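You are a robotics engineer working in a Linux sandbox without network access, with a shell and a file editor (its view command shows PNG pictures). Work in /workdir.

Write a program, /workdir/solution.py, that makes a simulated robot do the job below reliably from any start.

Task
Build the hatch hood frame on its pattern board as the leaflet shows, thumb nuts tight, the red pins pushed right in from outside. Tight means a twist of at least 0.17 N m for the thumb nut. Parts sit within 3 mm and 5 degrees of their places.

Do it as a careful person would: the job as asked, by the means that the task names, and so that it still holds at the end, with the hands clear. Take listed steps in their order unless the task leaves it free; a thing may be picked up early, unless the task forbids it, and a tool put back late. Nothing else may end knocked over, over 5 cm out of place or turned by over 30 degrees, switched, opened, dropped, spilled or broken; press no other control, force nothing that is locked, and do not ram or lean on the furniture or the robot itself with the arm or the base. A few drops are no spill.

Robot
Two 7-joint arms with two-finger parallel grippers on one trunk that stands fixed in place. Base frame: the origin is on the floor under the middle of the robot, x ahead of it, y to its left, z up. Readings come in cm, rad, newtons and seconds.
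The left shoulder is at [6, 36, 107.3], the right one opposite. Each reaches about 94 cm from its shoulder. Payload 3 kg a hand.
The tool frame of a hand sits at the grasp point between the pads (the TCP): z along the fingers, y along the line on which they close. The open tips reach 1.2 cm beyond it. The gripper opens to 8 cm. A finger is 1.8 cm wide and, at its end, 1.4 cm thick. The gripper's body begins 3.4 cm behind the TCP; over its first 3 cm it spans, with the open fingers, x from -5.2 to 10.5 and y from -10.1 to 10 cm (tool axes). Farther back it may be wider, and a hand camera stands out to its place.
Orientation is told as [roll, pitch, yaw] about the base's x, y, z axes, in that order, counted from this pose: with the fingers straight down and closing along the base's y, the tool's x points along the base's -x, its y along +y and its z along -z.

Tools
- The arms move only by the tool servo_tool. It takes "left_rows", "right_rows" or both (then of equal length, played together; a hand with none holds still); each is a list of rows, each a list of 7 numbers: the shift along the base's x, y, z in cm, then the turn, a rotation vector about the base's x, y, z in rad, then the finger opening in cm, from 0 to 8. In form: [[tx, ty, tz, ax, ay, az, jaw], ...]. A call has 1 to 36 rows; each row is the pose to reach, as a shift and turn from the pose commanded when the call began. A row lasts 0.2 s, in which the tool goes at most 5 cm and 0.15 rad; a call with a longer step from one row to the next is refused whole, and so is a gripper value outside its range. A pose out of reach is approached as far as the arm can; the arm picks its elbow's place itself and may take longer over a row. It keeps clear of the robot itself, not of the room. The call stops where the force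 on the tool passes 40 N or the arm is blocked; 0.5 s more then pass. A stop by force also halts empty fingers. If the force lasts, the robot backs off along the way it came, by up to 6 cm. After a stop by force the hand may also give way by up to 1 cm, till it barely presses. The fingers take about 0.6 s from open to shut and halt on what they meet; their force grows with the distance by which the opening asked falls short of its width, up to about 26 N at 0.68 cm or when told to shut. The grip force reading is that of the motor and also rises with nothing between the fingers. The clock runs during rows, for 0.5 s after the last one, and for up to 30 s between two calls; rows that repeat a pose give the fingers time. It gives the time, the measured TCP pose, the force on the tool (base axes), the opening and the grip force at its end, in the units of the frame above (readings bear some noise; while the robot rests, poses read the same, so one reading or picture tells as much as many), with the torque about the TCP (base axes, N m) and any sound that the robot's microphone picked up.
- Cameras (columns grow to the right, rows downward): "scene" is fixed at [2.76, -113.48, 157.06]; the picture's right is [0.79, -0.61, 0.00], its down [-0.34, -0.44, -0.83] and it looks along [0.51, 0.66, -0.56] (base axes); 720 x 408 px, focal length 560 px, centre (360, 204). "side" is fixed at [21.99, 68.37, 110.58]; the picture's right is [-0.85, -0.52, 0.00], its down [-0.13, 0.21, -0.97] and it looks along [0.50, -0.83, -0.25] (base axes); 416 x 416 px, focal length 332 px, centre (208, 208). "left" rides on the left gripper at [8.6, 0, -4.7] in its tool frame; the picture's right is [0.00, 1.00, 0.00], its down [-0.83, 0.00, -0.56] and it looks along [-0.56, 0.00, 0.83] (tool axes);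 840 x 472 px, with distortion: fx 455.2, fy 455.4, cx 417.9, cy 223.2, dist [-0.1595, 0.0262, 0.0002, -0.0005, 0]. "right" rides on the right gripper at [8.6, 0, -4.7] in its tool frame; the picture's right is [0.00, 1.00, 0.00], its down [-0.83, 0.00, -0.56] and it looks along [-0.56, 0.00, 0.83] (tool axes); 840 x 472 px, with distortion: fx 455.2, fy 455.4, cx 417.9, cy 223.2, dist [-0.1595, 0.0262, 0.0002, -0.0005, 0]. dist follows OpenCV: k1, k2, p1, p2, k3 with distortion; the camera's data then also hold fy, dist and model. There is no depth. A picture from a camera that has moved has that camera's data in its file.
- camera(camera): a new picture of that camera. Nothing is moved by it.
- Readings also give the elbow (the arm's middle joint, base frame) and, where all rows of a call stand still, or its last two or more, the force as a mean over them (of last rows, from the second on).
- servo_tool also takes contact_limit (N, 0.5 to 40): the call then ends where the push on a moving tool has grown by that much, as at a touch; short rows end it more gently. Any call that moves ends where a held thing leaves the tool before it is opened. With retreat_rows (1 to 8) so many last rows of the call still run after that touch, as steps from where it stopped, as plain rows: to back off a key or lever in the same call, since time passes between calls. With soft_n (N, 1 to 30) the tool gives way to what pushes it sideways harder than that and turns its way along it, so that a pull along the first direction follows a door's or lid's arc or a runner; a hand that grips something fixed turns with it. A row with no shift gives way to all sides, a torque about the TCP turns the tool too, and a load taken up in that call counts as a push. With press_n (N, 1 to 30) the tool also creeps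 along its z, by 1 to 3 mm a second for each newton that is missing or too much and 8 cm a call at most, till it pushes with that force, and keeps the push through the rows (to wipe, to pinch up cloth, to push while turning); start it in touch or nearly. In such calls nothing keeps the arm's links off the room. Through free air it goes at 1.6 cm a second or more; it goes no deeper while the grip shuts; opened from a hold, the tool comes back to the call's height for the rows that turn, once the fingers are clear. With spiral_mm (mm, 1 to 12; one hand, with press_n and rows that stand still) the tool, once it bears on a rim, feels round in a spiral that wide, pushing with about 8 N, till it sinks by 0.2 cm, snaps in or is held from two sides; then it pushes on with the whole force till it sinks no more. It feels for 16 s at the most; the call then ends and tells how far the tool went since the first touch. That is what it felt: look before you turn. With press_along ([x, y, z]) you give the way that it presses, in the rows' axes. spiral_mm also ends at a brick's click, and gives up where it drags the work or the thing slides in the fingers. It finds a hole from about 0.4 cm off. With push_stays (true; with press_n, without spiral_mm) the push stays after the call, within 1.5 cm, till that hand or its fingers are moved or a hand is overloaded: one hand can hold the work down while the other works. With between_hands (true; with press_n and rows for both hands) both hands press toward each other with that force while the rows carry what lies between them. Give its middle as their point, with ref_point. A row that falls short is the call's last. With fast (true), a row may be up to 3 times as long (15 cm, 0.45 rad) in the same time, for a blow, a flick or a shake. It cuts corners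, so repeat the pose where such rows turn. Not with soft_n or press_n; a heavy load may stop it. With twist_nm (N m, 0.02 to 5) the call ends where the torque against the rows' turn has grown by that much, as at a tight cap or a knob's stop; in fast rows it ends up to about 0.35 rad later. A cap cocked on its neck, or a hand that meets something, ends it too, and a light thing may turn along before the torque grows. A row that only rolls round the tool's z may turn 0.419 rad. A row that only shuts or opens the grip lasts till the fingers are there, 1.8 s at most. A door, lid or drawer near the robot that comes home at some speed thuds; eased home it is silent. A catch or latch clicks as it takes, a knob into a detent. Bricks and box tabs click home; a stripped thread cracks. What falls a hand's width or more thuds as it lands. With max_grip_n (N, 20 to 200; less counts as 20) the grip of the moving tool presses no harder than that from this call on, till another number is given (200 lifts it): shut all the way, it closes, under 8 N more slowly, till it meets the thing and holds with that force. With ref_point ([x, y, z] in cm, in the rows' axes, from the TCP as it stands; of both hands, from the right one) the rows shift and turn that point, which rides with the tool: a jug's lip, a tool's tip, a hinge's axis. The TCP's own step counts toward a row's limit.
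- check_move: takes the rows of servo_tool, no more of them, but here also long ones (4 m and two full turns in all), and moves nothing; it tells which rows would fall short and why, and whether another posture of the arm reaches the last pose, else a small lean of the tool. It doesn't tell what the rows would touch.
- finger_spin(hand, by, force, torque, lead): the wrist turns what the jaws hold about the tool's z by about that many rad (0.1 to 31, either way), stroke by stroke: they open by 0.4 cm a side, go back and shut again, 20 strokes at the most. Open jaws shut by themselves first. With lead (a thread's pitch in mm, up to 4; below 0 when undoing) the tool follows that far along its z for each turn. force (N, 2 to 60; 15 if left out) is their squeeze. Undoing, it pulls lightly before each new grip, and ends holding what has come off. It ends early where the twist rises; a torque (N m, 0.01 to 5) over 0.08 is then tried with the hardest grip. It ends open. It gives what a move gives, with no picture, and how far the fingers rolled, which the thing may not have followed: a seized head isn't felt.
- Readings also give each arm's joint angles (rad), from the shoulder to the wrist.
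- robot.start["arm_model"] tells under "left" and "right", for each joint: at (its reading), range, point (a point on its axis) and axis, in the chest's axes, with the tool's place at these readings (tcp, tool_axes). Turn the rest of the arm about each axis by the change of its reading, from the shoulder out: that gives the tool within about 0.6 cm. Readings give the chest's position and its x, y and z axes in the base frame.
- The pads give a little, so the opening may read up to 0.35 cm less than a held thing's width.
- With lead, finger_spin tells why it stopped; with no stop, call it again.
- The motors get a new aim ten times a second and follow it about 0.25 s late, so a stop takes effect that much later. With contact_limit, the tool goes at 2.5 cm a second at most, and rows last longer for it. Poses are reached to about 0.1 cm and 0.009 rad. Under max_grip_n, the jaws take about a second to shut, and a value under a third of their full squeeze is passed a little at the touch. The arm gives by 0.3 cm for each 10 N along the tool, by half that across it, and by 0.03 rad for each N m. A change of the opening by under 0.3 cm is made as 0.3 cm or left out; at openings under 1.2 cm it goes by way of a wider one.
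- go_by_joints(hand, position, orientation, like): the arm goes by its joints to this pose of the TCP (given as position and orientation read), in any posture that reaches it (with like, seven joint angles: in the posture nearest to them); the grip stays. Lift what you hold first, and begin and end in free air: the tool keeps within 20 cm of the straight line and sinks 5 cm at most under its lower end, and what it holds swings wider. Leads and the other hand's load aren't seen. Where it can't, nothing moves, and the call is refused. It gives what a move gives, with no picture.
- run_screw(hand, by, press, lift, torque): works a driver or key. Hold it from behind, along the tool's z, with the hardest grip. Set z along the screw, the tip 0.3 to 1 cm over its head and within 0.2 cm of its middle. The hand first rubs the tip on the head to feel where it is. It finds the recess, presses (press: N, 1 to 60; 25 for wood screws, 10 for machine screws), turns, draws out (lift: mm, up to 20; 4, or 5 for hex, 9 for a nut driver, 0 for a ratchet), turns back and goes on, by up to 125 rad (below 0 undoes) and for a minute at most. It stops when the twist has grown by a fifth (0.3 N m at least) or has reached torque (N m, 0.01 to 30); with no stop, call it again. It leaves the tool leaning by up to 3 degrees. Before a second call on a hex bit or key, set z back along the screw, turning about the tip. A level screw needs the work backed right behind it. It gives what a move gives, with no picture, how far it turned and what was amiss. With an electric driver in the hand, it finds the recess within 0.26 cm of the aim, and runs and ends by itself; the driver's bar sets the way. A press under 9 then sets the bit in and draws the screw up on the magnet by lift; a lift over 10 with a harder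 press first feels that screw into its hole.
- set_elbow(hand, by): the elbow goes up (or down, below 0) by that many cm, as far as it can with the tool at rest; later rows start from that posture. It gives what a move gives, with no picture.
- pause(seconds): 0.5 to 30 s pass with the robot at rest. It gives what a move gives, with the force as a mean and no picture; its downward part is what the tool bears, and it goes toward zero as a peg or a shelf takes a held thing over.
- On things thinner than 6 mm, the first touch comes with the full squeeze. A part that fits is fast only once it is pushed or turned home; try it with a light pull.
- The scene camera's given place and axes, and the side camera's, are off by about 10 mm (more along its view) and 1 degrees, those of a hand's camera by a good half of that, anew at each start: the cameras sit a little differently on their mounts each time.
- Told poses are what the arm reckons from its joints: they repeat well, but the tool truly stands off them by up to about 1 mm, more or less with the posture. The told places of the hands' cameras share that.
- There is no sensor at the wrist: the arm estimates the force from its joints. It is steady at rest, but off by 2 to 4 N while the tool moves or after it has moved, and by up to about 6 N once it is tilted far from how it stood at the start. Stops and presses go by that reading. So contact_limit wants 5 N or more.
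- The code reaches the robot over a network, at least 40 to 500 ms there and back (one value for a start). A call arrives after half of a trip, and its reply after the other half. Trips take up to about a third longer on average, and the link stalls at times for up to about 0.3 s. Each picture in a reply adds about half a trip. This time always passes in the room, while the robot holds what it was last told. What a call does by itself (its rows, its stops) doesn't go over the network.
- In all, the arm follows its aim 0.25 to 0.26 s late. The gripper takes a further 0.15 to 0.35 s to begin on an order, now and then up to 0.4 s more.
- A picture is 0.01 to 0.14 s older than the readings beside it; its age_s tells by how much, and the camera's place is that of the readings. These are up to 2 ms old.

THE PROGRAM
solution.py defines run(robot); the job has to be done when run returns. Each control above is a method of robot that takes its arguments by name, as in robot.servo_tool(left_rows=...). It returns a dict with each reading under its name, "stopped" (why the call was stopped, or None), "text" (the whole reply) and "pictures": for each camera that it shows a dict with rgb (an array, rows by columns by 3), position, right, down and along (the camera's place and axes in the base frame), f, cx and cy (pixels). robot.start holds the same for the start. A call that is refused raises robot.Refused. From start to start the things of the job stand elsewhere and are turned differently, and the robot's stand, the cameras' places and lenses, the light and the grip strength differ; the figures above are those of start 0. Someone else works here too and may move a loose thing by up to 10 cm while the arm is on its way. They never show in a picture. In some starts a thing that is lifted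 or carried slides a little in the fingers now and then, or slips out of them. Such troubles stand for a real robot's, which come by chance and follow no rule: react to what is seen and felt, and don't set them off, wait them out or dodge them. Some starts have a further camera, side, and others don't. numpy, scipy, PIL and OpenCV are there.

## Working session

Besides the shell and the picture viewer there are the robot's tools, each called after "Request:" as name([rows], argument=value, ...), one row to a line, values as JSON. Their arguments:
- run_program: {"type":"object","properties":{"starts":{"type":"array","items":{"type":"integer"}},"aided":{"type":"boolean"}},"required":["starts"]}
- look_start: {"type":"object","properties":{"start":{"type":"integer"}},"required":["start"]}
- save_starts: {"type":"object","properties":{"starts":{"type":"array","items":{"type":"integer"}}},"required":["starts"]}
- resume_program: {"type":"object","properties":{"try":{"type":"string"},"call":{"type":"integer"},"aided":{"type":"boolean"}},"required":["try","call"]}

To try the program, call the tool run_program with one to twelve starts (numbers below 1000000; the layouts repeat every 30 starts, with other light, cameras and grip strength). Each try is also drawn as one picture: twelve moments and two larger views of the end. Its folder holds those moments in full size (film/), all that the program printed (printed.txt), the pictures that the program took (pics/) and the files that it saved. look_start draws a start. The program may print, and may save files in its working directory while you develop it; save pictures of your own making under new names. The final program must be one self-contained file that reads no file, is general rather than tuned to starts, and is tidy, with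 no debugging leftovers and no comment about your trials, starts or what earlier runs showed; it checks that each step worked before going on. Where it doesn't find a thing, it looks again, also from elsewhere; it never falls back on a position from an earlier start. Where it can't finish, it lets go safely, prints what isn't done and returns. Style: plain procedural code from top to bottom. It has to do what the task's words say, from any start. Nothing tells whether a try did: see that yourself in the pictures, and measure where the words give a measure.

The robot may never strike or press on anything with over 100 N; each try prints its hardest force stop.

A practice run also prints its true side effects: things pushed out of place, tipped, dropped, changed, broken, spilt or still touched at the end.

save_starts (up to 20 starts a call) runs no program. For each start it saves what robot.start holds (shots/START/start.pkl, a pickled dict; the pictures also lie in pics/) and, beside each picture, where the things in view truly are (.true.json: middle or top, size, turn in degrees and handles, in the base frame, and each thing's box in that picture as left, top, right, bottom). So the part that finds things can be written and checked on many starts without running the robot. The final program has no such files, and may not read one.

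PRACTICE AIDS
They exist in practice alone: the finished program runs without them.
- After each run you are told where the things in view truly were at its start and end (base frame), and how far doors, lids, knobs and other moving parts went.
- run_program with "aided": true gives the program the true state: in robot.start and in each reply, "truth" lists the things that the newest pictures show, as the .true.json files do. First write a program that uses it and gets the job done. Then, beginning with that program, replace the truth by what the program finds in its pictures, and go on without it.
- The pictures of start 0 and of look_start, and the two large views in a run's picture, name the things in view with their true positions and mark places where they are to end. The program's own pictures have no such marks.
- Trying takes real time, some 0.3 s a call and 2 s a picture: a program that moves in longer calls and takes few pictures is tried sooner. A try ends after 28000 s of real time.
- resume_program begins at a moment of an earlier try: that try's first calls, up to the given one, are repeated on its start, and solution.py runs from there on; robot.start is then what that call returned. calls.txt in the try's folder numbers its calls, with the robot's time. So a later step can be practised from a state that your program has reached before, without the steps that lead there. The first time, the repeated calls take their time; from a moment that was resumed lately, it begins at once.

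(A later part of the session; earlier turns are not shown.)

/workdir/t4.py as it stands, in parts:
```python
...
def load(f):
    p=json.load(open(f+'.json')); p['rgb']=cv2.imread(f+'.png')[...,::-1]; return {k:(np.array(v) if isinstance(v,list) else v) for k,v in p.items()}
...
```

```bash
cd /workdir && cat src/7_survey.py
```

```text
# ---------------------------------------------------------------- finding things

KIT = {"weight": 1, "pad": 2, "batten": 3, "mount": 4, "pin": 4, "nut": 4}
LEAST_QUALITY = {"board": 0.35, "rack": 0.3, "weight": 0.2, "bow": 0.25, "pad": 0.22, "batten": 0.35, "mount": 0.3, "pin": 0.25, "nut": 0.18}
GOOD_QUALITY = {"bow": 0.36, "pad": 0.5, "batten": 0.55, "mount": 0.42, "pin": 0.36, "nut": 0.36}
LIFTS = {"pad": 3.3, "bow": 3.3, "nut": 1.1}


def add_thing(kind, pose, built=False):
    """A thing also holds the way by which it is lifted, and the poses that are tried first when it has to be found again."""
    things.append({"kind": kind, "pose": pose, "built": built, "way": LIFTS.get(kind, 2.3) * Z, "hints": []})


def observe(hand, spots, reaches, earlier=(), steep=1.0, *left_out):
    """A view of the spots, from a free place that sees them well and otherwise than the earlier views, or None."""
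    spots = np.atleast_2d(spots)
    target, points = spots.mean(0), obstacles(hand)
    blockers = solids_near(rigid(target), *left_out) + robot_solids(OTHER[hand], tool(OTHER[hand]), rig["opening"][OTHER[hand]])
    present_yaw, options = yaw_and_lean(hand, tool(hand))[0], []
    for reach, yaw, tilt in itertools.product(reaches, np.arange(-8, 8) * pi / 8, (-0.5, -0.25, 0.0, 0.25, 0.45)):
        pose = viewpoint(target, reach, yaw, transform(flat(0, 0, 0, yaw), tilt * Y))
        if reachable(hand, pose, 1.0):
            eye = pose @ CAMERA
            alike = max([eye[:3, 2] @ unit(target - view["eye"][:3, 3]) for view in earlier], default=0)
            options.append((0.05 * reach + tilt ** 2 + 8 * posture(hand, pose)[1][2, 1] ** 2 + 2 * steep * eye[2, 2] + 2.5 * max(0, alike) ** 3
                            + 0.1 * abs(yaw_and_lean(hand, pose)[0] - present_yaw) + 0.5 * crampedness(hand, pose), pose))
    rated = []
    for cost, pose in sorted(options, key=lambda option: option[0]):
        if (len(rated) < 4 or cost < sorted(entry[0] for entry in rated)[3]) and room(hand, pose, 8.0, points) > 1.2:
            eye = pose @ CAMERA
            covered = hidden(spots, eye[:3, 3], blockers + robot_solids(hand, pose, 8.0)[:6], 0.3)
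            share = np.mean(in_picture(rig["view"][hand], transform(inv(eye), spots), 30) & ~covered)
            rated += [(cost + 4 * (1 - share), pose)] if share > 0.3 else []
    for _, pose in sorted(rated, key=lambda option: option[0])[:4]:
        if route(hand, tool(hand), pose, rig["opening"][hand], points, fussy=False) is not None:
            travel(hand, pose)
            if rig["opening"][hand] < 8:
                set_fingers(hand, 8.0)
            return look(hand)
    return None


def nearer_hand(point):
    return min(HANDS, key=lambda hand: norm(point - SHOULDERS[hand]))


def find_board():
    """Looks over the bench from high up. Returns the board's rough pose and the view that shows it."""
    for y in (-14, -32, 4):
        move("right", viewpoint((75, y, 75), 38, 0, 0.3 * Y), step=3.5)
        view = look("right")
        _, pose = max(((score, pose) for height in (72, 73.5, 75, 76.5, 78) for pose, score in
                       search(SHAPES["board"], [view], ((60, 95), (y - 26, y + 26)), height, np.arange(-0.3, 0.31, 0.02), 1, 3)),
                      key=lambda entry: entry[0])
        pose, quality, _ = fit_pose(SHAPES["board"], [view], pose, [0.5, 0.5, 0.8, 0.015, 0.015, 0.02])
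        if quality > LEAST_QUALITY["board"]:
            return flat(*pose[:3, 3], yaw_of(pose)), view
    raise Trouble("the pattern board was not found")


def set_bench(board):
    """Starts the list of things with the board, the leaflet that leans behind it, and the room beside it that is yet unseen."""
    bench.update(board=board, top=board[2, 3] - BOARD_THICKNESS)
    things.clear()
    add_thing("board", board, built=True)
    add_thing("leaflet", board @ flat(14.2, 0, -0.9))
    add_thing("unseen", board)


def bench_area(middle=None, size=None):
    """The part of the bench that is searched: all of it, or a square about a point."""
    x, y, _ = bench["board"][:3, 3]
    whole = np.array([(x - 27, x + 31), (y - 54, y + 48)])
    if middle is None:
        return whole
    return np.clip(np.add.outer(middle[:2], (-size, size)), whole[:, :1], whole[:, 1:])


def add_rack(views):
    quality, rack = candidates("rack", views, 3)[0]
    note("rack", quality, p6(rack))
    if quality < LEAST_QUALITY["rack"]:
        raise Trouble("the rack with the bows was not found")
    things[:] = [thing for thing in things if thing["kind"] != "unseen"]
    add_thing("rack", rack)
    for s in SIGNS:
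        add_thing("bow", rack @ flat(0, s * 3.6, 0.8, pi / 2))


def overlaps(kind, pose):
    """Whether a part at this pose would be inside a known thing."""
    return any(gap(solids_of(kind, pose), transform(thing["pose"], CLOUDS[thing["kind"]])) < -0.25
               or thing["kind"] == kind and distance(thing["pose"], pose) < 1 for thing in things)


def add_loose_parts(views):
    for kind, number in KIT.items():
        for quality, pose in candidates(kind, views, 3 * number + 2):
            known = sum(thing["kind"] == kind for thing in things)
            if known < number and quality > LEAST_QUALITY[kind] and not overlaps(kind, pose):
                add_thing(kind, pose)
    bench["covered"] = clouds()[:, :2].min(0), clouds()[:, :2].max(0)
    return [kind for kind, number in KIT.items() if kind != "weight" and sum(thing["kind"] == kind for thing in things) < number]


def views_over(hand, spots):
    """Views of these places on the bench, which are given from the middle of the board."""
    return [view for x, y in spots if (view := observe(hand, transform(bench["board"], (x, y, -1)), (25, 31, 37, 42)))]


def survey():
    """Finds the board, the true places of both cameras, and all parts."""
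    high = max(108.0, *(tool(hand)[2, 3] for hand in HANDS))
    for hand in HANDS:
        look(hand)
        move(hand, shifted(tool(hand), (high - tool(hand)[2, 3]) * Z))
    move("left", hand_pose((66, 12, high)), hand_pose((60, 58, high)), step=3.5)
    board, view = find_board()
    set_bench(board)
    views = [view]
    for hand, side in zip(HANDS, (-1, 1)):
        for spot in ((-5, 4 * side, 0), (-6, 2 * side, 0), (-4, 6 * side, 0), (-7, 0, 0), (-6, 5 * side, 0)):
            own = [view for view in views if view["hand"] == hand]
            views += filter(None, [observe(hand, transform(board, spot), (20, 26), own, 0.3)])
        if hand == "right":
            park(hand)
    board, quality = calibrate(views, board)
    note("calibrate", quality)
    if quality < LEAST_QUALITY["board"]:
        raise Trouble("the board could not be measured")
    set_bench(board)
    views += views_over("left", [(-6, 38), (2, 38)])
    add_rack(views)
    views += views_over("left", [(6, 22), (-2, 22), (-16, 26), (-17, 8)])
    park("left")
    views += views_over("right", [(-16, -8), (-16, -24), (-15, -40), (4, -40), (14, -34), (4, -25)])
    if add_loose_parts(views):
        views += look_over_bench()
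        missing = add_loose_parts(views)
        if missing:
            raise Trouble(f"not all parts were found: {', '.join(missing)}")


def look_over_bench():
    """Views of all the bench, each from the hand on that side."""
    views = []
    for hand, ys in zip(HANDS, ((-42, -28, -12), (4, 20, 32))):
        park(OTHER[hand])
        views += views_over(hand, [(x, y) for y in ys for x in (-18, -4, 10)])
    return views


def views_round(spots, reaches, earlier, part):
    """Two new views of the spots from different sides, by the nearer hand if it can take them."""
    views, nearer = [], nearer_hand(np.mean(spots, 0))
    for hand in (nearer, OTHER[nearer]):
        if not views:
            park(OTHER[hand])
            for _ in range(2):
                views += filter(None, [observe(hand, spots, reaches, earlier + views, 0.6, part)])
    return views


def check_neighbours(part, views):
    """Finds the loose parts round a part anew if they are not where they were, as it may have pushed them."""
    points = transform(part["pose"], CLOUDS[part["kind"]])
    for other in things:
        kind, pose = other["kind"], other["pose"]
        if other is not part and is_loose(other) and gap(solids_of(kind, pose), points, 6) < 6:
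            best = [without_known(view, other) for view in nearest_views(views, rigid(middle_of(kind, pose)), 4)]
            _, quality, seen = refined(other, best, pose)
            if quality < GOOD_QUALITY[kind]:
                quality, seen = likeliest_pose(other, views, bench_area(middle_of(kind, pose), RADII[kind] + 7), tilted=False)
            note("neighbour", kind, quality, p6(pose), p6(seen if quality else np.eye(4)))
            if quality > GOOD_QUALITY[kind]:
                other["pose"] = tidied(kind, seen)


def find_again(part):
    """Looks for a part that is not where it was thought to be: first near there, and then ever farther off.

    What is found has to bear a closer look. Returns the hand that took that look.
    """
    kind, radius, last, views = part["kind"], RADII[part["kind"]], part["pose"], []
    spot = middle_of(kind, last) * (1, 1, 0) + (bench["top"] + 3.5) * Z
    for size, demand in ((12, 1.0), (22, 0.9), (99, 0.8)):
        square = [spot + 0.4 * (size + radius) * np.array([sx, sy, 0]) for sx, sy in CORNERS]
        views += views_round(square, (25, 31, 37, 42), views, part) if size < 99 else look_over_bench()
        quality, pose = likeliest_pose(part, views, bench_area(spot, size + radius))
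        if quality > 0.7 * LEAST_QUALITY[kind]:
            part["pose"] = pose
            spots = transform(pose, CLOUDS[kind][np.linspace(0, len(CLOUDS[kind]) - 1, 12).astype(int)])
            close = views_round(spots, 15 + radius + np.array([0, 5, 10, 16]), [], part)
            views += close
            quality, pose = likeliest_pose(part, views, bench_area(middle_of(kind, pose), radius + 3))
            note("found", kind, quality, p6(pose if quality else np.eye(4)))
            if close and quality > demand * GOOD_QUALITY[kind]:
                part["pose"] = tidied(kind, pose)
                check_neighbours(part, views)
                return close[-1]["hand"]
            part["pose"] = last
    raise Trouble(f"a {kind} was lost")
```

```bash
cd /workdir && cat src/8_handling.py
```

```text
# ---------------------------------------------------------------- taking and fitting parts

def anchor(view, about):
    """Corrects the place of a view's camera by where it sees the board and what is built on it."""
    hand, built = view["hand"], [thing for thing in things if thing["built"]]
    body = join(*[placed(thing["pose"], SHAPES[thing["kind"]]) for thing in built])
    body["edges"] = body["edges"][norm(body["edges"][:, :3] - about, axis=1) < 19]
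    blockers = grown(solids_near(rigid(about), *built), 0.4)
    seen, quality, count = fit_pose(body, [view], rigid(rig["drift"][hand]), [0.1, 0.1, 0.1, 0.004, 0.004, 0.004], blockers, rigid(about))
    note("anchor", hand, quality, count, transform(seen, about) - about, turn_between(np.eye(4), seen))
    if quality < 0.25:
        seen = rigid(rig["drift"][hand])
    rig["drift"][hand] = transform(seen, about) - about
    view["eye"] = inv(seen) @ view["eye"]
    return view


def measure(part, views, axes, spread, wide_spread):
    """Refines the pose of a part, if the views show it there. A pose farther off has to fit clearly better."""
    kind, blockers = part["kind"], solids_near(part["pose"], part)
    near, far = (fit_pose(SHAPES[kind], views, part["pose"], s, blockers, axes) for s in (spread, wide_spread))
    pose, quality, count = far if far[1] > near[1] + (0.06 if far[2] > 0.5 * near[2] else 0.3) and far[2] > 30 else near
    note("measure", kind, quality, count, p6(inv(part["pose"]) @ pose), "near %.2f far %.2f" % (near[1], far[1]), "colour %.2f" % colour_share(kind, views, pose, blockers))
    if quality < LEAST_QUALITY[kind] or count < 20:
        return False
    part["pose"] = pose
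    return True


def sees_resting(part, hand, grip):
    """Measures a loose part from the hand that is about to take it, or has just let it go."""
    kind, pose = part["kind"], part["pose"]
    spread = resting_spread(kind) if tilt_of(pose) < 0.01 else np.array([0.2, 0.2, 0.1, *[0.1 / RADII[kind]] * 3])
    seen = measure(part, [look(hand)], level_axes(pose, (pose @ grip["pose"])[:3, 3]), spread, spread * (4, 4, 1, 1, 1, 4))
    part["pose"] = rested(kind, part["pose"])
    return seen


def misfit(part, pose):
    """The shift and turn that take a part to the pose, without the turn about its own axis that a round part is free to have."""
    shift, free = pose[:3, 3] - part["pose"][:3, 3], {"nut": 2, "pin": 0}.get(part["kind"])
    return shift, turn_between(part["pose"], pose) if free is None else cross(part["pose"][:3, free], pose[:3, free])


def sits_at(part, pose, slack=1.0):
    shift, turn = misfit(part, pose)
    return np.abs(shift).max() < 0.25 * slack and norm(turn) < 0.07 * slack


def holding(hand, grip):
    width = float(reading(hand, "finger_gap"))
    return width > 0.3 if grip["use"] == "drag" else -0.45 < width - grip["width"] < 0.3


def let_go(hand, grip):
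    """Opens the fingers and draws them back."""
    part, rig["held"][hand] = rig["held"][hand], None
    if part:
        part["pose"] = tool(hand) @ part["in_hand"]
    set_fingers(hand, grip["opening"])
    move(hand, backed_off(tool(hand)), step=1.5)


def feel_toward(hand, target, force, step=0.5):
    """Moves until the hand meets something that pushes back, and eases off. Returns how far it stayed short of the target."""
    start, length, reached = tool(hand), max(distance(tool(hand), target), 0.01), 0.0
    while True:
        stopped = move(hand, target, step=step, contact_limit=force)
        before, reached = reached, (read_pose(hand) - start)[:3, 3] @ unit((target - start)[:3, 3])
        there = between_poses(start, target, reached / length)
        rig["pose"][hand] = there if stopped else target
        note("feel", bool(stopped), length - reached, reading(hand, "wrist_force"))
        if not stopped or reached < before + 0.1:
            break
    if not stopped and length - reached > 0.2:
        move(hand, there)
    return length - reached


def take(part, hand, grip):
    """Grips a part where it is seen to be, and lifts it unless it is to be dragged."""
    kind, expected = part["kind"], part["pose"] @ grip["pose"]
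    rig["opening"][hand] = grip["opening"]
    travel(hand, backed_off(expected))
    if not sees_resting(part, hand, grip):
        raise Trouble(f"the {kind} is not where it was")
    target = part["pose"] @ grip["pose"]
    if distance(target, expected) > 0.5 and strain(hand, target, grip["opening"], obstacles(hand), part["way"]) == np.inf:
        raise Trouble(f"the {kind} has moved")
    move(hand, backed_off(target, 3.5))
    if feel_toward(hand, target, 12, 1.0) > 0.3:
        move(hand, backed_off(target))
        raise Trouble(f"something is in the way to the {kind}")
    set_fingers(hand, 0.0, max_grip_n=200)
    note("shut", reading(hand, "finger_gap"), reading(hand, "grasp_force"), reading(hand, "wrist_force"))
    if not holding(hand, grip):
        let_go(hand, grip)
        raise Trouble(f"the fingers missed the {kind}")
    way, rig["held"][hand] = part["way"], part
    part.update(in_hand=inv(grip["pose"]), grip=grip, taken_from=part["pose"], way=LIFTS.get(kind, 2.3) * Z)
    if grip["use"] != "drag" and (move(hand, shifted(target, way), step=1.0) or not holding(hand, grip)):
        raise Trouble(f"the {kind} did not come up")


def put_down(part, hand, grip, pose):
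    """Drags or carries the held part to a resting place. If it has turned in the fingers, being set down may turn it back."""
    kind, target = part["kind"], pose @ inv(part["in_hand"])
    if grip["use"] == "drag":
        feel_toward(hand, target, 15)
    else:
        if not reachable(hand, target) or room(hand, target, grip["opening"], clouds(part)) < -0.1:
            target = pose @ grip["pose"]
        sag = max(0.0, lowest(solids_of(kind, pose)) - lowest(solids_of(kind, target @ part["in_hand"])))
        travel(hand, shifted(target, part["way"] + sag * Z))
        tips = lowest(robot_solids(hand, target, grip["opening"])[:6]) - lowest(solids_of(kind, pose))
        feel_toward(hand, shifted(target, -np.clip(tips - 0.1, 0, 0.2) * Z), 8)
    let_go(hand, grip)


def empty(hand):
    """Puts back what a hand still holds after a mishap, or failing that lowers it till it touches and lets go."""
    part = rig["held"][hand]
    if part and holding(hand, part["grip"]) and part["grip"]["use"] != "drag":
        try:
            park(OTHER[hand])
            put_down(part, hand, part["grip"], part["taken_from"])
        except Trouble as trouble:
            print(f"The {part['kind']} can't be put back: {trouble}.")
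    if rig["held"][hand]:
        if reading(hand, "finger_gap") > 0.3:
            height = lowest(solids_of(part["kind"], tool(hand) @ part["in_hand"])) - bench["top"]
            feel_toward(hand, shifted(tool(hand), -height * Z), 8, 1.0)
        let_go(hand, part["grip"])


MATING_SPOTS = {"bow": [(x, s * STUD_Y, z) for s in SIGNS for x in (-1, 1) for z in (0, 1.5, -2, -3.5)],
                "mount": [(x, y, z) for x in (-1, 1, 3) for y in (-1, 1) for z in (PLATE_THICKNESS, -2)]}


def sees_held(part, hand, grip, afresh):
    """Finds where the held part is against the assembly, by the hand's own camera or by that of the other hand."""
    kind, viewer = part["kind"], OTHER[hand] if grip["use"] == "watched" else hand
    catch_up(hand)
    part["pose"], views = tool(hand) @ part["in_hand"], []
    for _ in range(2 if afresh and viewer != hand else 0):
        spots = transform(part["pose"], MATING_SPOTS[kind])
        views += filter(None, [observe(viewer, spots, (16, 22, 28, 34, 40), views, -0.3, part)])
    views = [anchor(view, part["pose"][:3, 3]) for view in views or [look(viewer)]]
    size = 0.2 if afresh else 0.07
    spread = [size] * 3 + ([size / 12] * 3 if kind == "bow" else [0.02, 0.04, 0.02])
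    wide_spread = [0.5, size, 0.5, spread[3], 0.12, spread[5]]
    seen = holding(hand, grip) and measure(part, views, inv(part["in_hand"]), spread, wide_spread)
    part["in_hand"] = inv(tool(hand)) @ part["pose"]
    return seen


def measure_held(part, hand, grip, afresh):
    if not sees_held(part, hand, grip, afresh) and not sees_held(part, hand, grip, True):
        raise Trouble(f"the {part['kind']} has slipped")


def align(part, hand, grip, target, way):
    """Corrects and looks until the held part is at the target. Each correction ends along the way in, which takes up the arm's play."""
    extent = {"pad": STUD_X, "batten": 11, "bow": STUD_Y}.get(part["kind"], 3)
    for attempt in range(6):
        shift, turn = misfit(part, target)
        note("align", shift, turn)
        if norm(cross(shift, unit(way))) + extent * abs(turn @ unit(way)) < 0.05 + 0.01 * attempt and norm(turn) < 0.02 and norm(shift) < 0.15:
            return
        aim = shifted(turned(tool(hand), turn, part["pose"][:3, 3]), shift)
        if not reachable(hand, shifted(aim, -way), -0.4) or room(hand, shifted(aim, -way), grip["width"], obstacles(hand, part)) < -0.35:
            raise Trouble(f"the {part['kind']} can't be fitted as it is held")
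        move(hand, shifted(aim, 0.4 * unit(way)), aim, step=0.6)
        measure_held(part, hand, grip, False)


def lean_in(hand, bow, out):
    """Starts a bow in its forks with one foot first, and sweeps that foot outward till it leans on the wall of its fork.

    From there the other foot finds its fork even if the two stand a little too near together.
    """
    start, feet = tool(hand), bow["pose"][:3, 3]
    path = [(0.035, -0.25, 0.0), (0.0, 0.45, 0.92), (0.0, 0.05, 1.35)]
    for tilt, aside, down in path:
        if move(hand, shifted(turned(start, tilt * cross(Z, out), feet), aside * out - down * Z), step=0.08, contact_limit=10):
            break
        note("leaned", reading(hand, "position"), reading(hand, "wrist_force"), reading(hand, "ft_torque"))


def push_home(part, hand, goal, attempt):
    """Pushes the held part in, and feels round for the hole in later attempts. Returns how far it stayed short."""
    kind, inward = part["kind"], -unit(goal["way"])
    start, (shift, turn) = tool(hand), misfit(part, goal["pose"])
    bottom = shifted(turned(start, turn / 2, part["pose"][:3, 3]), shift + 0.15 * inward)
    if kind == "bow" and attempt:
        lean_in(hand, part, (-1) ** attempt * goal["pose"][:3, 1])
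    left = feel_toward(hand, bottom, 10, 0.4) - 0.15
    if 0.3 < left < (1.4 if kind == "bow" else 9 * attempt):
        play(hand, [tool(hand)] * 3, press_n=10, spiral_mm=3, press_along=inward.tolist())
        rig["pose"][hand] = read_pose(hand)
        left = (shift - (tool(hand) - start)[:3, 3]) @ inward
        note("spiral", left)
    if kind == "pin" and left < 1.5:
        left = feel_toward(hand, shifted(tool(hand), (left + 1.0) * inward), 30, 0.2) - 1.0
    note("pushed", left)
    return left


def fit_in(part, hand, grip, goal):
    """Takes the held part to its goal, puts it in and lets go."""
    kind, way = part["kind"], goal["way"]
    hover = shifted(goal["pose"], way)
    if "aside" in goal:
        travel(hand, within_reach(hand, shifted(hover, goal["aside"]) @ inv(part["in_hand"])))
        measure_held(part, hand, grip, True)
    travel(hand, within_reach(hand, shifted(hover, 1.5 * Z) @ inv(part["in_hand"])))
    measure_held(part, hand, grip, True)
    for attempt in range(4):
        align(part, hand, grip, hover, way)
        start = tool(hand)
        left = push_home(part, hand, goal, attempt)
        if not holding(hand, grip):
            raise Trouble(f"the {kind} has slipped")
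        if left < 0.3 and (not sees_held(part, hand, grip, False) or sits_at(part, goal["pose"], 2 if kind in ("nut", "pin") else 1.2)):
            note("seated", *misfit(part, goal["pose"]))
            let_go(hand, grip)
            return
        note("not seated", left, *misfit(part, goal["pose"]))
        move(hand, shifted(tool(hand), (start - tool(hand))[:3, 3] @ unit(way) * unit(way)), step=0.6)
        measure_held(part, hand, grip, True)
    raise Trouble(f"the {kind} did not go in")


# ---------------------------------------------------------------- thumb nuts

TIGHT, NUT_OPENING = 0.17, 3.1


def strokes(nut):
    """The longest clockwise sweep round the nut that a hand can make, leaning no more than it has to. Returns the hand and its poses."""
    points = clouds(nut)
    options = []
    for hand, pitch in itertools.product(HANDS, (0, 0.25, -0.25, 0.35, -0.35, 0.45, -0.45)):
        sweep = []
        for yaw in np.arange(2 * pi, -2 * pi, -0.13):
            pose = rigid(nut["pose"][:3, 3]) @ grip((0, 0, 2.35), 0, "fit", yaw, pitch, tips=False)["pose"]
            if reachable(hand, pose, 0.3) and abs(posture(hand, pose)[1][2, 1]) < 0.45 and room(hand, pose, NUT_OPENING, points) > 0.05:
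                sweep = sweep[-23 if pitch else -36:] + [pose]
                options.append((len(sweep) * (1 if pitch else 2) - 8 * abs(pitch) - 0.05 * posture(hand, pose)[2], hand, sweep))
            else:
                sweep = []
    _, hand, sweep = max(options, key=lambda option: option[0], default=(0, None, []))
    if len(sweep) < 6:
        raise Trouble("there is no room to turn the nut")
    return hand, sweep


def swing(hand, poses):
    """Turns the hand round a nut through the poses, and faster where it only has to roll."""
    upright = poses[0][2, 2] < -0.999
    if play(hand, poses[::3] + poses[-1:] * 2, fast=True) if upright else play(hand, poses):
        set_fingers(hand, NUT_OPENING)
        move(hand, backed_off(tool(hand)))
        raise Trouble("the hand was stopped while it turned the nut")


def stroke(hand, poses, probing):
    """Grips the nut, turns it and lets go. Returns the gaps and twists that were read near the end, or all along if probing."""
    gaps, twists = [set_fingers(hand, 0.0, max_grip_n=30)], []
    for phase in np.split(np.array(poses), np.arange(2 if probing else len(poses) - 4, len(poses), 2)):
        swing(hand, list(phase))
        gaps.append(float(reading(hand, "finger_gap")))
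        twists.append(float(reading(hand, "ft_torque")[2]))
    note("stroke", gaps, twists, reading(hand, "wrist_force"), reading(hand, "grasp_force"))
    set_fingers(hand, NUT_OPENING)
    return gaps, twists


def tighten(nut):
    """Turns a nut till the grip slips over its lobes, which takes about twice the twist asked for. Returns the hand.

    The twist is checked against what the arm felt while the nut ran free.
    """
    hand, sweep = strokes(nut)
    note("strokes", hand, len(sweep), *yaw_and_lean(hand, sweep[0]), *yaw_and_lean(hand, sweep[-1]))
    middle, slips, free, hardest = len(sweep) // 2, 0, [0.0], -np.inf
    park(OTHER[hand])
    rig["opening"][hand] = NUT_OPENING
    travel(hand, backed_off(sweep[middle]))
    anchor(look(hand), nut["pose"][:3, 3])
    sweep = [shifted(pose, rig["drift"][hand]) for pose in sweep]
    if feel_toward(hand, sweep[middle], 12, 1.0) > 0.3:
        move(hand, backed_off(sweep[middle]))
        raise Trouble("the fingers did not get round the nut")
    poses, probing = sweep[:middle + 1], False
    for _ in range(int(60 / (0.13 * len(sweep))) + 10):
        swing(hand, poses[::-1])
        poses = sweep[:12] if probing else sweep
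        gaps, twists = stroke(hand, poses, probing)
        slips += any(later > earlier + 0.05 for earlier, later in itertools.combinations(gaps, 2))
        probing = slips > 0 or np.ptp(gaps) > 0.08
        if slips:
            hardest = max(hardest, *twists)
        elif not probing:
            free += twists
        if slips >= 2 and hardest - np.median(free) >= TIGHT:
            move(hand, backed_off(tool(hand)))
            return hand
    move(hand, backed_off(tool(hand)))
    raise Trouble("the nut did not come tight")
```

```bash
cd /workdir && cat src/9_job.py; cat devkit.py; cat lib.py; cat ed.py; cat exp/full.py exp/go.py exp/one.py exp/chaos.py exp/c_bow.py
```

```text
# ---------------------------------------------------------------- the job

PLACES = [(1, 1), (1, -1), (-1, 1), (-1, -1)]
STEPS = ([("pad", 0, -1), ("pad", 0, 1)] + [(kind, *place) for kind in ("mount", "nut") for place in PLACES]
         + [("bow", 1, 0), ("bow", -1, 0)] + [("pin", *place) for place in PLACES] + [("batten", 0, sy) for sy in (1, 0, -1)])


def built(kind, near):
    """The built part of this kind that is nearest to a place on the board."""
    return min((thing for thing in things if thing["kind"] == kind and thing["built"]),
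               key=lambda thing: norm(thing["pose"][:3, 3] - transform(bench["board"], near)))


def mount_pose(on_stud, pad):
    """A mount's pose that shares the misfit between the stud and the pad's peg, and has its fork a bow's width from the other."""
    peg = min(transform(inv(on_stud) @ pad, [(s * 8.3, 0, PAD_THICKNESS) for s in SIGNS]) - 2.5 * X, key=norm)
    forks = [transform(inv(on_stud) @ thing["pose"], FORK_OFFSET * X) for thing in things if thing["kind"] == "mount" and thing["built"]]
    middle = (inv(on_stud) @ bench["board"])[1, 3]
    opposite = [y - FORK_SPACING * np.sign(y) for x, y, _ in forks if x > 0]
    fork = np.clip(np.mean([middle - FORK_SPACING / 2 * np.sign(middle)] + 2 * opposite), -0.08, 0.08)
    share = 2.5 / FORK_OFFSET
    stud = (peg[1] - share * fork) / (2 - share)
    return on_stud @ flat(peg[0] / 2, stud, 0, (fork - stud) / FORK_OFFSET)


def goals_for(kind, sx, sy):
    """The poses in which a part may fill its place, by the parts that it sits on, and the way out from there."""
    board, stud = bench["board"], (sx * STUD_X, sy * STUD_Y, PAD_THICKNESS)
    if kind == "pad":
        return [{"pose": board @ flat(0, sy * STUD_Y, 0, yaw), "way": 3.5 * Z, "aside": (0, -4.5 * sy, 1.5)} for yaw in (0, pi)]
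    if kind == "mount":
        return [{"pose": mount_pose(board @ flat(*stud, (sx < 0) * pi), built("pad", stud)["pose"]), "way": 2.3 * Z}]
    if kind == "nut":
        return [{"pose": board @ rigid(stud) @ rigid(1.3 * Z), "way": 1.0 * Z}]
    if kind == "bow":
        left, right = (transform(built("mount", (sx * STUD_X, s * STUD_Y, 0))["pose"], (FORK_OFFSET, 0, PLATE_THICKNESS)) for s in SIGNS)
        return [{"pose": frame((left + right) / 2, Z, s * (left - right)), "way": 3.3 * Z} for s in SIGNS]
    if kind == "pin":
        side = sx * sy
        pose = built("mount", stud)["pose"] @ flat(FORK_OFFSET, side * FORK_HALF_WIDTH, PIN_HEIGHT, -side * pi / 2)
        return [{"pose": pose @ rigid(turn=roll * X), "way": -2.9 * pose[:3, 0]} for roll in np.arange(-7, 8) / 10]
    pegs = []
    for s in SIGNS:
        bow = built("bow", (s * 11, 0, 0))["pose"]
        x, y, _ = transform(bow, (0, sy * PEG_SPACING * np.sign(bow[:3, 1] @ board[:3, 1]), BOW_HEIGHT + 1))
        pegs.append(np.array([x, y, board[2, 3] + PAD_THICKNESS + PLATE_THICKNESS + BOW_HEIGHT + 1]))
    return [{"pose": frame(np.mean(pegs, 0), Z, s * cross(Z, pegs[0] - pegs[1])), "way": 2 * Z} for s in SIGNS]


def best_move(moves, failed):
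    """The cheapest move for which there is a way, or None. A grip like one that has failed counts for less."""
    def cost_of(option):
        cost, _, hand, grip, _ = option
        alike = sum(hand == other and norm(turn_between(grip["pose"], pose)) < 0.25 for other, pose in failed)
        return cost + 0.4 * alike ** 2 if alike < 3 else np.inf

    return next((option[1:] for option in sorted(moves, key=cost_of)[:25] if cost_of(option) < np.inf and has_way(*option[1:])), None)


def choose(parts, goals, failed):
    """The next move: straight to a goal, else to a resting place, else to right a fallen part. The hand's own camera comes first."""
    for uses, relay in itertools.product((["fit"], ["fit", "watched"]), (False, True)):
        moves = [option for part in parts for option in plan(part, goals, uses, resting_places(part) if relay else ())]
        if choice := best_move(moves, failed):
            return choice
    fallen = [part for part in parts if tilt_of(part["pose"]) > 0.01]
    return (best_move([option for part in fallen for option in plan_righting(part)], failed)
            or best_move([option for part in fallen if part["kind"] == "bow" for option in plan_propping(part)], failed))


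def check_built(part, viewer, pose):
    """Measures a part that has been let go, and counts it as built if it sits at the pose."""
    kind, about, views = part["kind"], pose[:3, 3], [look(viewer)]
    if kind == "bow":
        park(OTHER[viewer])
        spots = transform(pose, [(0, s * 9, z) for s in SIGNS for z in (3, 16)])
        views += filter(None, [observe(viewer, spots, (25, 31, 37), views, 0.3, part)])
    if kind in ("nut", "pin"):
        part["pose"] = pose
    spread = np.array([0.1, 0.1, 0.05, 0.03 if kind == "pin" else 0.005, 0.005, 0.02])
    seen = measure(part, [anchor(view, about) for view in views], np.eye(4), spread, spread * (4, 4, 10, 6, 6, 3))
    note("built", kind, seen, *misfit(part, pose))
    show_truth(kind)
    if not seen or not sits_at(part, pose):
        raise Trouble(f"the {kind} does not sit right")
    if kind in ("pad", "mount"):
        offset = inv(pose) @ part["pose"]
        part["pose"] = pose @ flat(*offset[:2, 3], 0, yaw_of(offset))
    elif kind != "bow":
        part["pose"] = pose
    part["built"] = True


def finish(part, viewer, goal):
    """Tightens a part that has been put in if it is a nut, and checks it."""
    pose = goal["pose"]
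    if part["kind"] == "nut":
        pose = part["pose"] = shifted(pose, -0.8 * Z)
        viewer = tighten(part)
    check_built(part, viewer, pose)


def carry_out(part, hand, grip, goal, final):
    """Takes a part to its goal, or to a stop on the way there."""
    part["hints"] = [part["pose"], goal["pose"]]
    park(OTHER[hand])
    take(part, hand, grip)
    if final:
        fit_in(part, hand, grip, goal)
        finish(part, OTHER[hand] if part["kind"] == "bow" else hand, goal)
    else:
        put_down(part, hand, grip, goal["pose"])
        if grip["use"] == "right" or not sees_resting(part, hand, grip):
            find_again(part)


def recover(part, goal, may_stay):
    """After a mishap, frees the hands and finds the part. If it is at the goal after all, it is finished there."""
    for hand in HANDS:
        empty(hand)
    viewer = find_again(part)
    shift, turn = misfit(part, goal["pose"]) if goal else (9 * X, 9 * X)
    way = unit(goal["way"]) if goal else Z
    if norm(cross(shift, way)) < 0.45 and norm(turn) < 0.2 and -2.2 < shift @ way < 1.2:
        if part["kind"] == "nut" or may_stay and abs(shift @ way) < 0.35:
            finish(part, viewer, goal)
        elif part["kind"] == "pin":
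            part.update(pose=shifted(goal["pose"], -(shift @ way) * way), way=goal["way"])


def build(kind, sx, sy):
    """Fills one place of the frame. A part that has been handled is kept to, as it may lie in the way."""
    loose = [thing for thing in things if thing["kind"] == kind and not thing["built"]]
    goals, failed, part, goal, mishaps = goals_for(kind, sx, sy), [], None, None, 0
    for _ in range(16):
        try:
            if mishaps:
                recover(part, goal, mishaps == 1)
                mishaps = 0
            else:
                choice = (choose([one for one in loose if one is part], goals, failed) or choose(loose, goals, failed)
                          or best_move([option for one in loose for option in plan_clearing(one)], failed))
                if choice is None:
                    break
                part, hand, grip, target = choice
                goal = target if any(target is one for one in goals) else None
                note("=====plan", kind, sx, sy, hand, grip["use"], p6(grip["pose"]), "from", p6(part["pose"]), "to", p6(target["pose"]), goal is None)
                carry_out(part, hand, grip, target, goal is not None)
        except Trouble as trouble:
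            print(f"Trying again, as {trouble}.")
            note("TROUBLE", trouble)
            show_truth(kind)
            save_state("t%d" % rig["readings"]["time_s"])
            failed += [] if mishaps else [(hand, grip["pose"])]
            mishaps += 1
        if part and part["built"]:
            return
        if mishaps > 3:
            break
    raise Trouble(f"no way was found to fit a {kind}")


def withdraw():
    """Sets down what is held and takes the hands clear."""
    for action, hand in itertools.product((empty, park), HANDS):
        try:
            action(hand)
        except Trouble as trouble:
            print(f"The {hand} hand stays where it is, as {trouble}.")


def run(robot):
    rig.update(robot=robot, readings=dict(robot.start), view={}, opening=dict.fromkeys(HANDS, 8.0),
               held=dict.fromkeys(HANDS), camera_error=dict.fromkeys(HANDS, np.eye(4)),
               drift=dict.fromkeys(HANDS, np.zeros(3)), camera_offsets={hand: [] for hand in HANDS})
    rig["pose"] = {hand: read_pose(hand) for hand in HANDS}
    things.clear()
    done = 0
    try:
        survey()
        save_state("s0")
        for step in STEPS:
            build(*step)
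            done += 1
            save_state("s%d" % done)
        print("The frame is built.")
    except Exception as error:
        note("CRASH", __import__("traceback").format_exc())
        save_state("crash")
        left = [kind for kind, _, _ in STEPS[done:]]
        print(f"Stopped, as {error}. Not fitted:", ", ".join(f"{left.count(kind)} x {kind}" for kind in dict.fromkeys(left)))
    if things:
        withdraw()

# ======== development harness ========
import pickle as _pickle, time as _time, base64 as _b64, copy as _copy
np.set_printoptions(suppress=True,linewidth=200,precision=3)
def p6(T): return np.r_[T[:3,3],Rotation.from_matrix(T[:3,:3]).as_euler('xyz')]
_DEV={'pics':0,'fits':[],'base':0}
class Recorder:
    def __init__(s,robot): s._r=robot; s.start=robot.start; s.Refused=robot.Refused; s.log=[('start',{},s._slim(robot.start))]
    def _slim(s,r):
        r=dict(r); r['pictures']={k:{**v,'rgb':None} for k,v in r.get('pictures',{}).items()}; return r
    def __getattr__(s,name):
        f=getattr(s._r,name)
        def g(**kw):
            try: r=f(**kw)
            except s.Refused as e:
                s.log.append((name,kw,str(e))); raise
            if name=='camera': _DEV['pics']+=1
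            s.log.append((name,kw,s._slim(r)))
            if r.get('stopped') or 'sound' in r.get('text','').lower() or 'hear' in r.get('text','').lower(): note('!!',name,(r.get('stopped') or '')[:110],[l[:120] for l in r.get('text','').split('\n') if 'sound' in l.lower() or 'hear' in l.lower()])
            return r
        return g
    def save(s):
        _pickle.dump(s.log,open('log.pkl','wb'))
def note(*a):
    with open('notes.txt','a') as f:
        print('%4d %6.0f p%d'%(_DEV['base']+len(rig['robot'].log)-1,rig['readings']['time_s'],_DEV['pics']),*[round(x,3) if isinstance(x,float) else x for x in a],file=f)
def save_state(name):
    keep={k:v for k,v in rig.items() if k not in('robot','view')}
    keep['readings']={k:v for k,v in keep['readings'].items() if k not in('pictures','truth','text')}
    rig['robot'].save(); _pickle.dump((keep,things,bench,_DEV['base']+len(rig['robot'].log)-1),open(name+'.pkl','wb')); note('STATE',name)
def load_state(robot):
    keep,th,be,n=_pickle.loads(_b64.b64decode(_STATE)); rig.update(keep,robot=robot,view={}); things[:]=th; bench.update(be); _DEV['base']=n
    if 'covered' not in bench:
        P=np.vstack([transform(t['pose'],CLOUDS[t['kind']]) for t in things])[:,:2]; bench['covered']=(P.min(0),P.max(0))
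    for t in things:
        t.setdefault('hints',[])
        if t['kind']=='nut': t['way']=LIFTS['nut']*Z
        t.setdefault('way',(3.3 if t['kind'] in('pad','bow') else 2.3)*Z)
        if not t['built'] and t['kind'] in GRIPS: t['pose']=rested(t['kind'],t['pose'])
    for h in HANDS: look(h)
def show_truth(kind):
    note('truth',*['%s/%s'%(t['centre'],t.get('yaw')) for t in rig['readings'].get('truth') or [] if t['name'].endswith(kind)])
_make_view=make_view
def make_view(p):
    v=_make_view(p); v['pic']=_DEV['pics']; return v
_fit_pose=fit_pose
def _keep(x):
    with open('fits.pkl','ab') as f: _pickle.dump(x,f)
def fit_pose(body,views,guess,spread,blockers=(),pivot=np.eye(4)):
    r=_fit_pose(body,views,guess,spread,blockers,pivot)
    if len(views)<=3:
        kind=[k for k in SHAPES if SHAPES[k] is body]
        _keep(dict(kind=kind[0] if kind else 'assembly',body=None if kind else {'edges':body['edges'].astype(np.float32),'solids':body['solids']},views=[{**v,'image':None} for v in views],guess=guess,spread=spread,blockers=list(blockers),pivot=pivot,result=r,call=_DEV['base']+len(rig['robot'].log)-1))
    return r
def dev_begin(robot):
    rig.update(robot=robot,readings=dict(robot.start),opening={h:8.0 for h in HANDS},held={h:None for h in HANDS},
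               camera_error={h:np.eye(4) for h in HANDS},camera_offsets={h:[] for h in HANDS},view={},drift={h:np.zeros(3) for h in HANDS})
    rig['pose']={h:read_pose(h) for h in HANDS}
    for h in HANDS:
        if h in robot.start.get('pictures',{}): view_from(h,robot.start['pictures'][h])
def run(robot):
    rec=Recorder(robot)
    try: dev_run(rec)
    except Exception as e:
        import traceback; note('CRASH',traceback.format_exc()); print('CRASH',repr(e)[:150]); save_state('crash')
    finally:
        import resource; rec.save(); note('cpu',{k:v for k,v in __import__('os').environ.items() if 'THREADS' in k},cv2.getNumThreads(),_time.process_time(),'MB',resource.getrusage(resource.RUSAGE_SELF).ru_maxrss//1024)
import glob,pickle
for f in sorted(glob.glob('/workdir/src/[0-9]*.py')):
    exec(compile(open(f).read(),f,'exec'))
np.set_printoptions(suppress=True,linewidth=200,precision=3)
from mont import mont
def overlay(view,body,pose,zoom=2,pad=15,blockers=(),crop=True,col=(0,255,0),im=None):
    P,_=visible_edges(view,body,pose,blockers); uv=project(view,transform(inv(view['eye'])@pose,P))
    img=np.clip(view['image'],0,255).astype(np.uint8)[...,::-1]
    lo,hi=np.array([0,0]),np.array(img.shape[1::-1])
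    if crop and len(uv): lo=np.maximum(uv.min(0)-pad,0).astype(int); hi=np.minimum(uv.max(0)+pad,hi).astype(int)
    if im is None: im=cv2.resize(img[lo[1]:hi[1],lo[0]:hi[0]],None,fx=zoom,fy=zoom,interpolation=cv2.INTER_CUBIC)
    for u in (uv-lo+.5)*zoom-.5: cv2.circle(im,(int(u[0]*16),int(u[1]*16)),14,col,-1,cv2.LINE_AA,4)
    return im
def p6(T): return np.r_[T[:3,3],Rotation.from_matrix(T[:3,:3]).as_euler('xyz')]
def load_views(run):
    from PIL import Image
    V=pickle.load(open(f'/workdir/runs/{run}/views.pkl','rb'))
    files=[f for f in sorted(glob.glob(f'/workdir/runs/{run}/pics/*.png')) if not f.split('/')[-1].startswith('000_')]
    for v,f in zip(V,files):
        v['image']=cv2.GaussianBlur(np.array(Image.open(f).convert('RGB')).astype(np.float32),(0,0),0.7)
        v['gradients']=[cv2.Scharr(v['image'],-1,dx,1-dx,scale=1/32) for dx in (1,0)]
    return V
def note(*a): print(*[round(x,3) if isinstance(x,float) else x for x in a])
def save_state(*a): pass
def show_truth(*a): pass
def load_state(path):
    s=pickle.load(open(f'/workdir/runs/{path}.pkl','rb')); rig.update(s[0]); things[:]=s[1]; bench.update(s[2])
    for t in things:
        t.setdefault('hints',[])
        if t['kind']=='nut': t['way']=LIFTS['nut']*Z
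        t.setdefault('way',(3.3 if t['kind'] in('pad','bow') else 2.3)*Z)
        if not t['built'] and t['kind'] in GRIPS: t['pose']=rested(t['kind'],t['pose'])
    blank={'image':np.zeros((472,840,3)),'focal':np.array([455.,455.]),'centre':np.array([418.,223.]),'dist':np.array([-0.16,0.026,0,0,0])}
    rig['view']={h:blank for h in HANDS}
def pic_files(run):
    n=sum(c[0]=='camera' for c in pickle.load(open(f'/workdir/runs/{run}/log.pkl','rb')))
    return all_pics(run)[-n:]
def all_pics(run): return [f for f in sorted(glob.glob(f'/workdir/runs/{run}/pics/*.png'),key=lambda f:int(f.split('/')[-1].split('_')[0])) if not f.split('/')[-1].startswith('000_')]
def fill(run,v):
    from PIL import Image
    v['image']=np.array(Image.open(pic_files(run)[v['pic']-1]).convert('RGB'))
    return v
def load_fits(run):
    F=[]
    with open(f'/workdir/runs/{run}/fits.pkl','rb') as f:
        while True:
            try: x=pickle.load(f)
            except EOFError: return F
            F+=x if isinstance(x,list) else [x]
def sub(f,a,b,n=1):
    f='/workdir/'+f; s=open(f).read(); assert a in s,(f,a); open(f,'w').write(s.replace(a,b,n))
def fn(f,name,new):
    """replace a top-level def"""
    import re
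    f='/workdir/'+f; s=open(f).read(); m=re.search(r'(?ms)^def %s\(.*?(?=^\S|\Z)'%name,s.replace('\n\n\n','\n\n\n')); assert m,name
    old=m.group(0); tail=old[len(old.rstrip('\n')):]
    open(f,'w').write(s[:m.start()]+new.strip('\n')+tail+s[m.end():])
def dev_run(robot):
    real_run(robot)
def dev_run(robot):
    load_state(robot)
    n=sum(t['built'] for t in things)-1
    for k in range(n,len(STEPS)):
        build(*STEPS[k]); save_state('s%d'%(k+1))
    withdraw()
def dev_run(robot):
    load_state(robot)
    k=sum(t['built'] for t in things)-1
    build(*STEPS[k]); save_state('s%d'%(k+1))
    withdraw()
# practice only: drops the held part once per step, early in its carry
_play=play; _follow=follow_route; _CH={'armed':False,'due':False,'rng':None}
def follow_route(hand,goal):
    held=rig['held'][hand]
    _CH['armed']=bool(held) and _CH['due'] and held['grip']['use']!='right' and distance(tool(hand),goal)>6
    try: _follow(hand,goal)
    finally: _CH['armed']=False
def play(hand,poses,**options):
    if not _CH['armed']: return _play(hand,poses,**options)
    _CH['armed']=False; _CH['due']-=1; held=rig['held'][hand]
    k=int(min(len(poses)-1,_CH['rng'].integers(3,11))); start=tool(hand); w=float(reading(hand,'finger_gap'))
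    if held['kind']=='bow':
        far=[i for i,p in enumerate(poses) if norm((p-start)[:2,3])>_CH['rng'].uniform(7,14)]; k=far[0] if far else k
        p=poses[k]; a=(p@held['in_hand'])[:3,1]; s=_CH['rng'].choice([-1,1])
        poses=poses[:k]+[turned(p,s*a*t,p[:3,3]) for t in (0.05,0.1,0.15,0.15,0.15,0.15,0.15)]; k=len(poses)-1
        if k>30: _play(hand,poses[:k-30]); poses=poses[k-30:]; k=30; start=tool(hand)
    rows=[[*(p[:3,3]-start[:3,3]),*turn_between(start,p),0.0 if i<k-3 else min(8,w+0.5)] for i,p in enumerate(poses[:k+1])]
    command('servo_tool',**{hand+'_rows':np.round(rows,4).tolist()}); rig['pose'][hand]=read_pose(hand)
    command('pause',seconds=1); set_fingers(hand,0.0); note('CHAOS drop',rig['held'][hand]['kind'],k,reading(hand,'position'))
    return True
_build=build
def build(kind,sx,sy):
    _CH['rng']=_CH['rng'] or np.random.default_rng(int(abs(bench['board'][0,3])*1000)%1000)
    _CH['due']=int(CHAOS.get(kind,0)+_CH['rng'].random())
    _build(kind,sx,sy)
CHAOS={'bow':2}
def dev_run(robot):
    load_state(robot)
    n=sum(t['built'] for t in things)-1
    for k in range(n,12):
        build(*STEPS[k]); save_state('s%d'%(k+1))
    withdraw()
```

```bash
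cd /workdir && export OMP_NUM_THREADS=1 OPENBLAS_NUM_THREADS=1 && ls runs | tail -20 && ls runs/030_start36 && cat t42.py | head -40 && head -30 runs/030_start36/notes.txt | cut -c1-200 && python - <<'E'
import pickle
L=pickle.load(open('runs/030_start36/log.pkl','rb'))
for i,c in enumerate(L[:12]): print(i,c[0],list(c[1].keys()), list(c[2].keys())[:30] if i<2 else '')
print(L[0][2]['truth'][:3])
print(L[1][2]['pictures'])
E
```

```text
022_start20
023_start20
024_start22
025_start22
026_start22
027_start22
028_start22
029_start22
030_start27
030_start28
030_start29
030_start30
030_start31
030_start32
030_start33
030_start34
030_start35
030_start36
030_start37
030_start38
calls.txt
crash.pkl
film
film.png
fits.pkl
log.pkl
notes.txt
pics
printed.txt
s0.pkl
s1.pkl
s2.pkl
s3.pkl
s4.pkl
s5.pkl
solution.py
t1039.pkl
t1113.pkl
t1193.pkl
t1250.pkl
t1308.pkl
t1407.pkl
t348.pkl
t461.pkl
t690.pkl
t802.pkl
t980.pkl
import glob,re,sys,numpy as np
np.set_printoptions(suppress=True,precision=3,linewidth=200)
R={}
for d in sorted(sum([glob.glob(f'runs/{r}*') for r in sys.argv[1:]],[])):
    cur=None; se=None
    for l in open(d+'/notes.txt'):
        w=l.split()
        if len(w)<5: continue
        if w[3]=='=====plan': cur=(w[4],int(w[5]),int(w[6]),w[7],w[8]); se=None; al=None; n=0
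        if cur and w[3] in('align','seated','built'):
            v=np.concatenate([np.array(x.split(),float) for x in re.findall(r'\[(.*?)\]',l)])
            if w[3]=='align': al=v; n+=1
            if w[3]=='seated': se=v
            if w[3]=='built' and se is not None: R.setdefault(cur[0],[]).append((cur,al,se,v,n))
for k,r in R.items():
    A,S,B=(np.array([x[i] for x in r]) for i in (1,2,3))
    if k=='mount':
        sx=np.array([x[0][1] for x in r])
        for M in (A,S,B): M[:,2]=M[:,1]+sx*5.2*M[:,5]
    print(k,len(r),'aligns %.1f'%np.mean([x[4] for x in r]))
    for n,M in zip(('align','seated','built'),(A,S,B)): print('  ',n,'mean',M.mean(0),'sd',M.std(0))
    print('   slope seated/align',np.array([np.polyfit(A[:,i],S[:,i],1)[0] if A[:,i].std()>0 else 0 for i in range(6)]),'built/align',np.array([np.polyfit(A[:,i],B[:,i],1)[0] if A[:,i].std()>0 else 0 for i in range(6)]))
    if k=='mount':
        for key in sorted(set(x[0][1:] for x in r)):
            m=[x[0][1:]==key for x in r]; print('     ',key,sum(m),[('%.3f/%.3f'%(M[m,2].mean(),M[m,2].std())) for M in (A,S,B)])
  28     84 p13 calibrate 0.725
  32     98 p15 rack 0.413 [73.898 28.421 73.918  0.     0.    -0.013]
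  78    226 p37 STATE s0
  78    226 p37 =====plan pad 0 -1 right fit [-0.119  0.     1.555  3.142  0.2    3.142] from [70.208  9.894 73.918  0.     0.    -0.012] to [ 75.572 -24.058  75.118   0.      0.     -0.012] False
  81    267 p38 measure pad 0.745 215 [-0.042  0.023 -0.011  0.     0.    -0.003] near 0.74 far 0.74 colour 1.00
  83    271 p38 feel False -0.008 [ 1.3 -1.4  1.8]
  84    273 p38 shut 3.55 22.2 [ 1.4 -1.3  1.8]
  87    280 p39 anchor right 0.886 113 [ 0.015  0.111 -0.046] [ 0.002 -0.     0.   ]
  87    280 p39 measure pad 0.621 108 [-0.021 -0.011  0.032 -0.031  0.001 -0.008] near 0.62 far 0.64 colour 1.00
  89    283 p40 anchor right 0.822 52 [ 0.028  0.111 -0.018] [ 0.001 -0.001 -0.   ]
  89    283 p40 measure pad 0.626 108 [ 0.022  0.004  0.023 -0.004  0.001  0.005] near 0.63 far 0.63 colour 1.00
  89    283 p40 align [-0.022 -0.003 -1.523] [ 0.004 -0.001 -0.005]
  91    285 p41 anchor right 0.851 54 [ 0.031  0.111 -0.008] [ 0. -0. -0.]
  91    285 p41 measure pad 0.597 108 [ 0.034 -0.044 -0.046 -0.003 -0.     0.005] near 0.60 far 0.60 colour 1.00
  91    285 p41 align [-0.034  0.044  0.046] [ 0.003  0.    -0.005]
  93    287 p42 anchor right 0.83 55 [0.033 0.111 0.   ] [ 0. -0. -0.]
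  93    287 p42 measure pad 0.626 108 [-0.052  0.029 -0.019  0.004  0.005 -0.004] near 0.63 far 0.63 colour 1.00
  93    287 p42 align [ 0.052 -0.03   0.019] [-0.004 -0.005  0.004]
  95    290 p43 anchor right 0.826 56 [0.035 0.111 0.009] [ 0. -0. -0.]
  95    290 p43 measure pad 0.627 108 [-0.012  0.049  0.031  0.002 -0.006 -0.004] near 0.63 far 0.62 colour 1.00
  95    290 p43 align [ 0.012 -0.049 -0.031] [-0.002  0.006  0.004]
  96    293 p43 feel False 0.169 [-0.5 -1.3  5.1]
  96    293 p43 pushed 0.019
  97    293 p44 anchor right 0.754 147 [0.088 0.175 0.01 ] [ 0.002 -0.    -0.   ]
  97    293 p44 measure pad 0.529 109 [-0.028 -0.068  0.183 -0.007  0.005 -0.001] near 0.53 far 0.52 colour 1.00
  97    293 p44 seated [ 0.03   0.068 -0.033] [ 0.006 -0.003  0.003]
 100    298 p45 anchor right 0.752 305 [ 0.062  0.161 -0.011] [ 0.    -0.001 -0.   ]
 100    298 p45 measure pad 0.512 226 [ 0.054  0.004 -0.022 -0.    -0.     0.   ] near 0.51 far 0.51 colour 1.00
 100    298 p45 built pad True [-0.024  0.064 -0.011] [ 0.006 -0.003  0.003]
 100    298 p45 truth [75.8, -24.0, 76.2]/-90.0 [76.5, 18.6, 75.0]/-85.0
0 start [] ['stopped', 'text', 'time_s', 'left_position', 'left_orientation', 'left_wrist_force', 'left_ft_torque', 'left_finger_gap', 'left_grasp_force', 'left_joint angles', 'left_elbow', 'right_position', 'right_orientation', 'right_wrist_force', 'right_ft_torque', 'right_finger_gap', 'right_grasp_force', 'right_joint angles', 'right_elbow', 'chest position', 'chest axes', 'truth', 'pictures', 'arm_model']
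1 camera ['camera'] ['stopped', 'text', 'taken', 'truth', 'pictures']
2 servo_tool ['right_rows'] 
3 camera ['camera'] 
4 servo_tool ['left_rows'] 
5 servo_tool ['left_rows'] 
6 servo_tool ['right_rows'] 
7 camera ['camera'] 
8 servo_tool ['right_rows'] 
9 camera ['camera'] 
10 servo_tool ['right_rows'] 
11 camera ['camera'] 
[{'name': 'teak pad', 'centre': [70.3, 9.9, 75.0], 'size': [3.6, 26.4, 2.0], 'yaw': -90.0, 'tilt': 0, 'foot_top_z': [74.0, 76.0]}, {'name': 'teak pad', 'centre': [76.5, 18.6, 75.0], 'size': [3.6, 26.4, 2.0], 'yaw': -85.0, 'tilt': 0, 'foot_top_z': [74.0, 76.0]}, {'name': 'deck mount', 'centre': [66.9, -53.1, 75.6], 'size': [2.8, 8.2, 3.3], 'yaw': 159.0, 'tilt': 0, 'foot_top_z': [74.0, 77.3]}]
{'right': {'position': array([ 39.27, -40.83, 105.21]), 'right': array([7.0e-04, 1.0e+00, 1.7e-03]), 'down': array([ 0.8283, -0.0015,  0.5603]), 'along': array([ 0.5603,  0.0009, -0.8283]), 'f': 455.2, 'cx': 417.9, 'cy': 223.2, 'fy': 455.4, 'dist': array([-0.1595,  0.0262,  0.0002, -0.0005,  0.    ]), 'model': 'radial', 'age_s': 0.033, 'rgb': None}}
```

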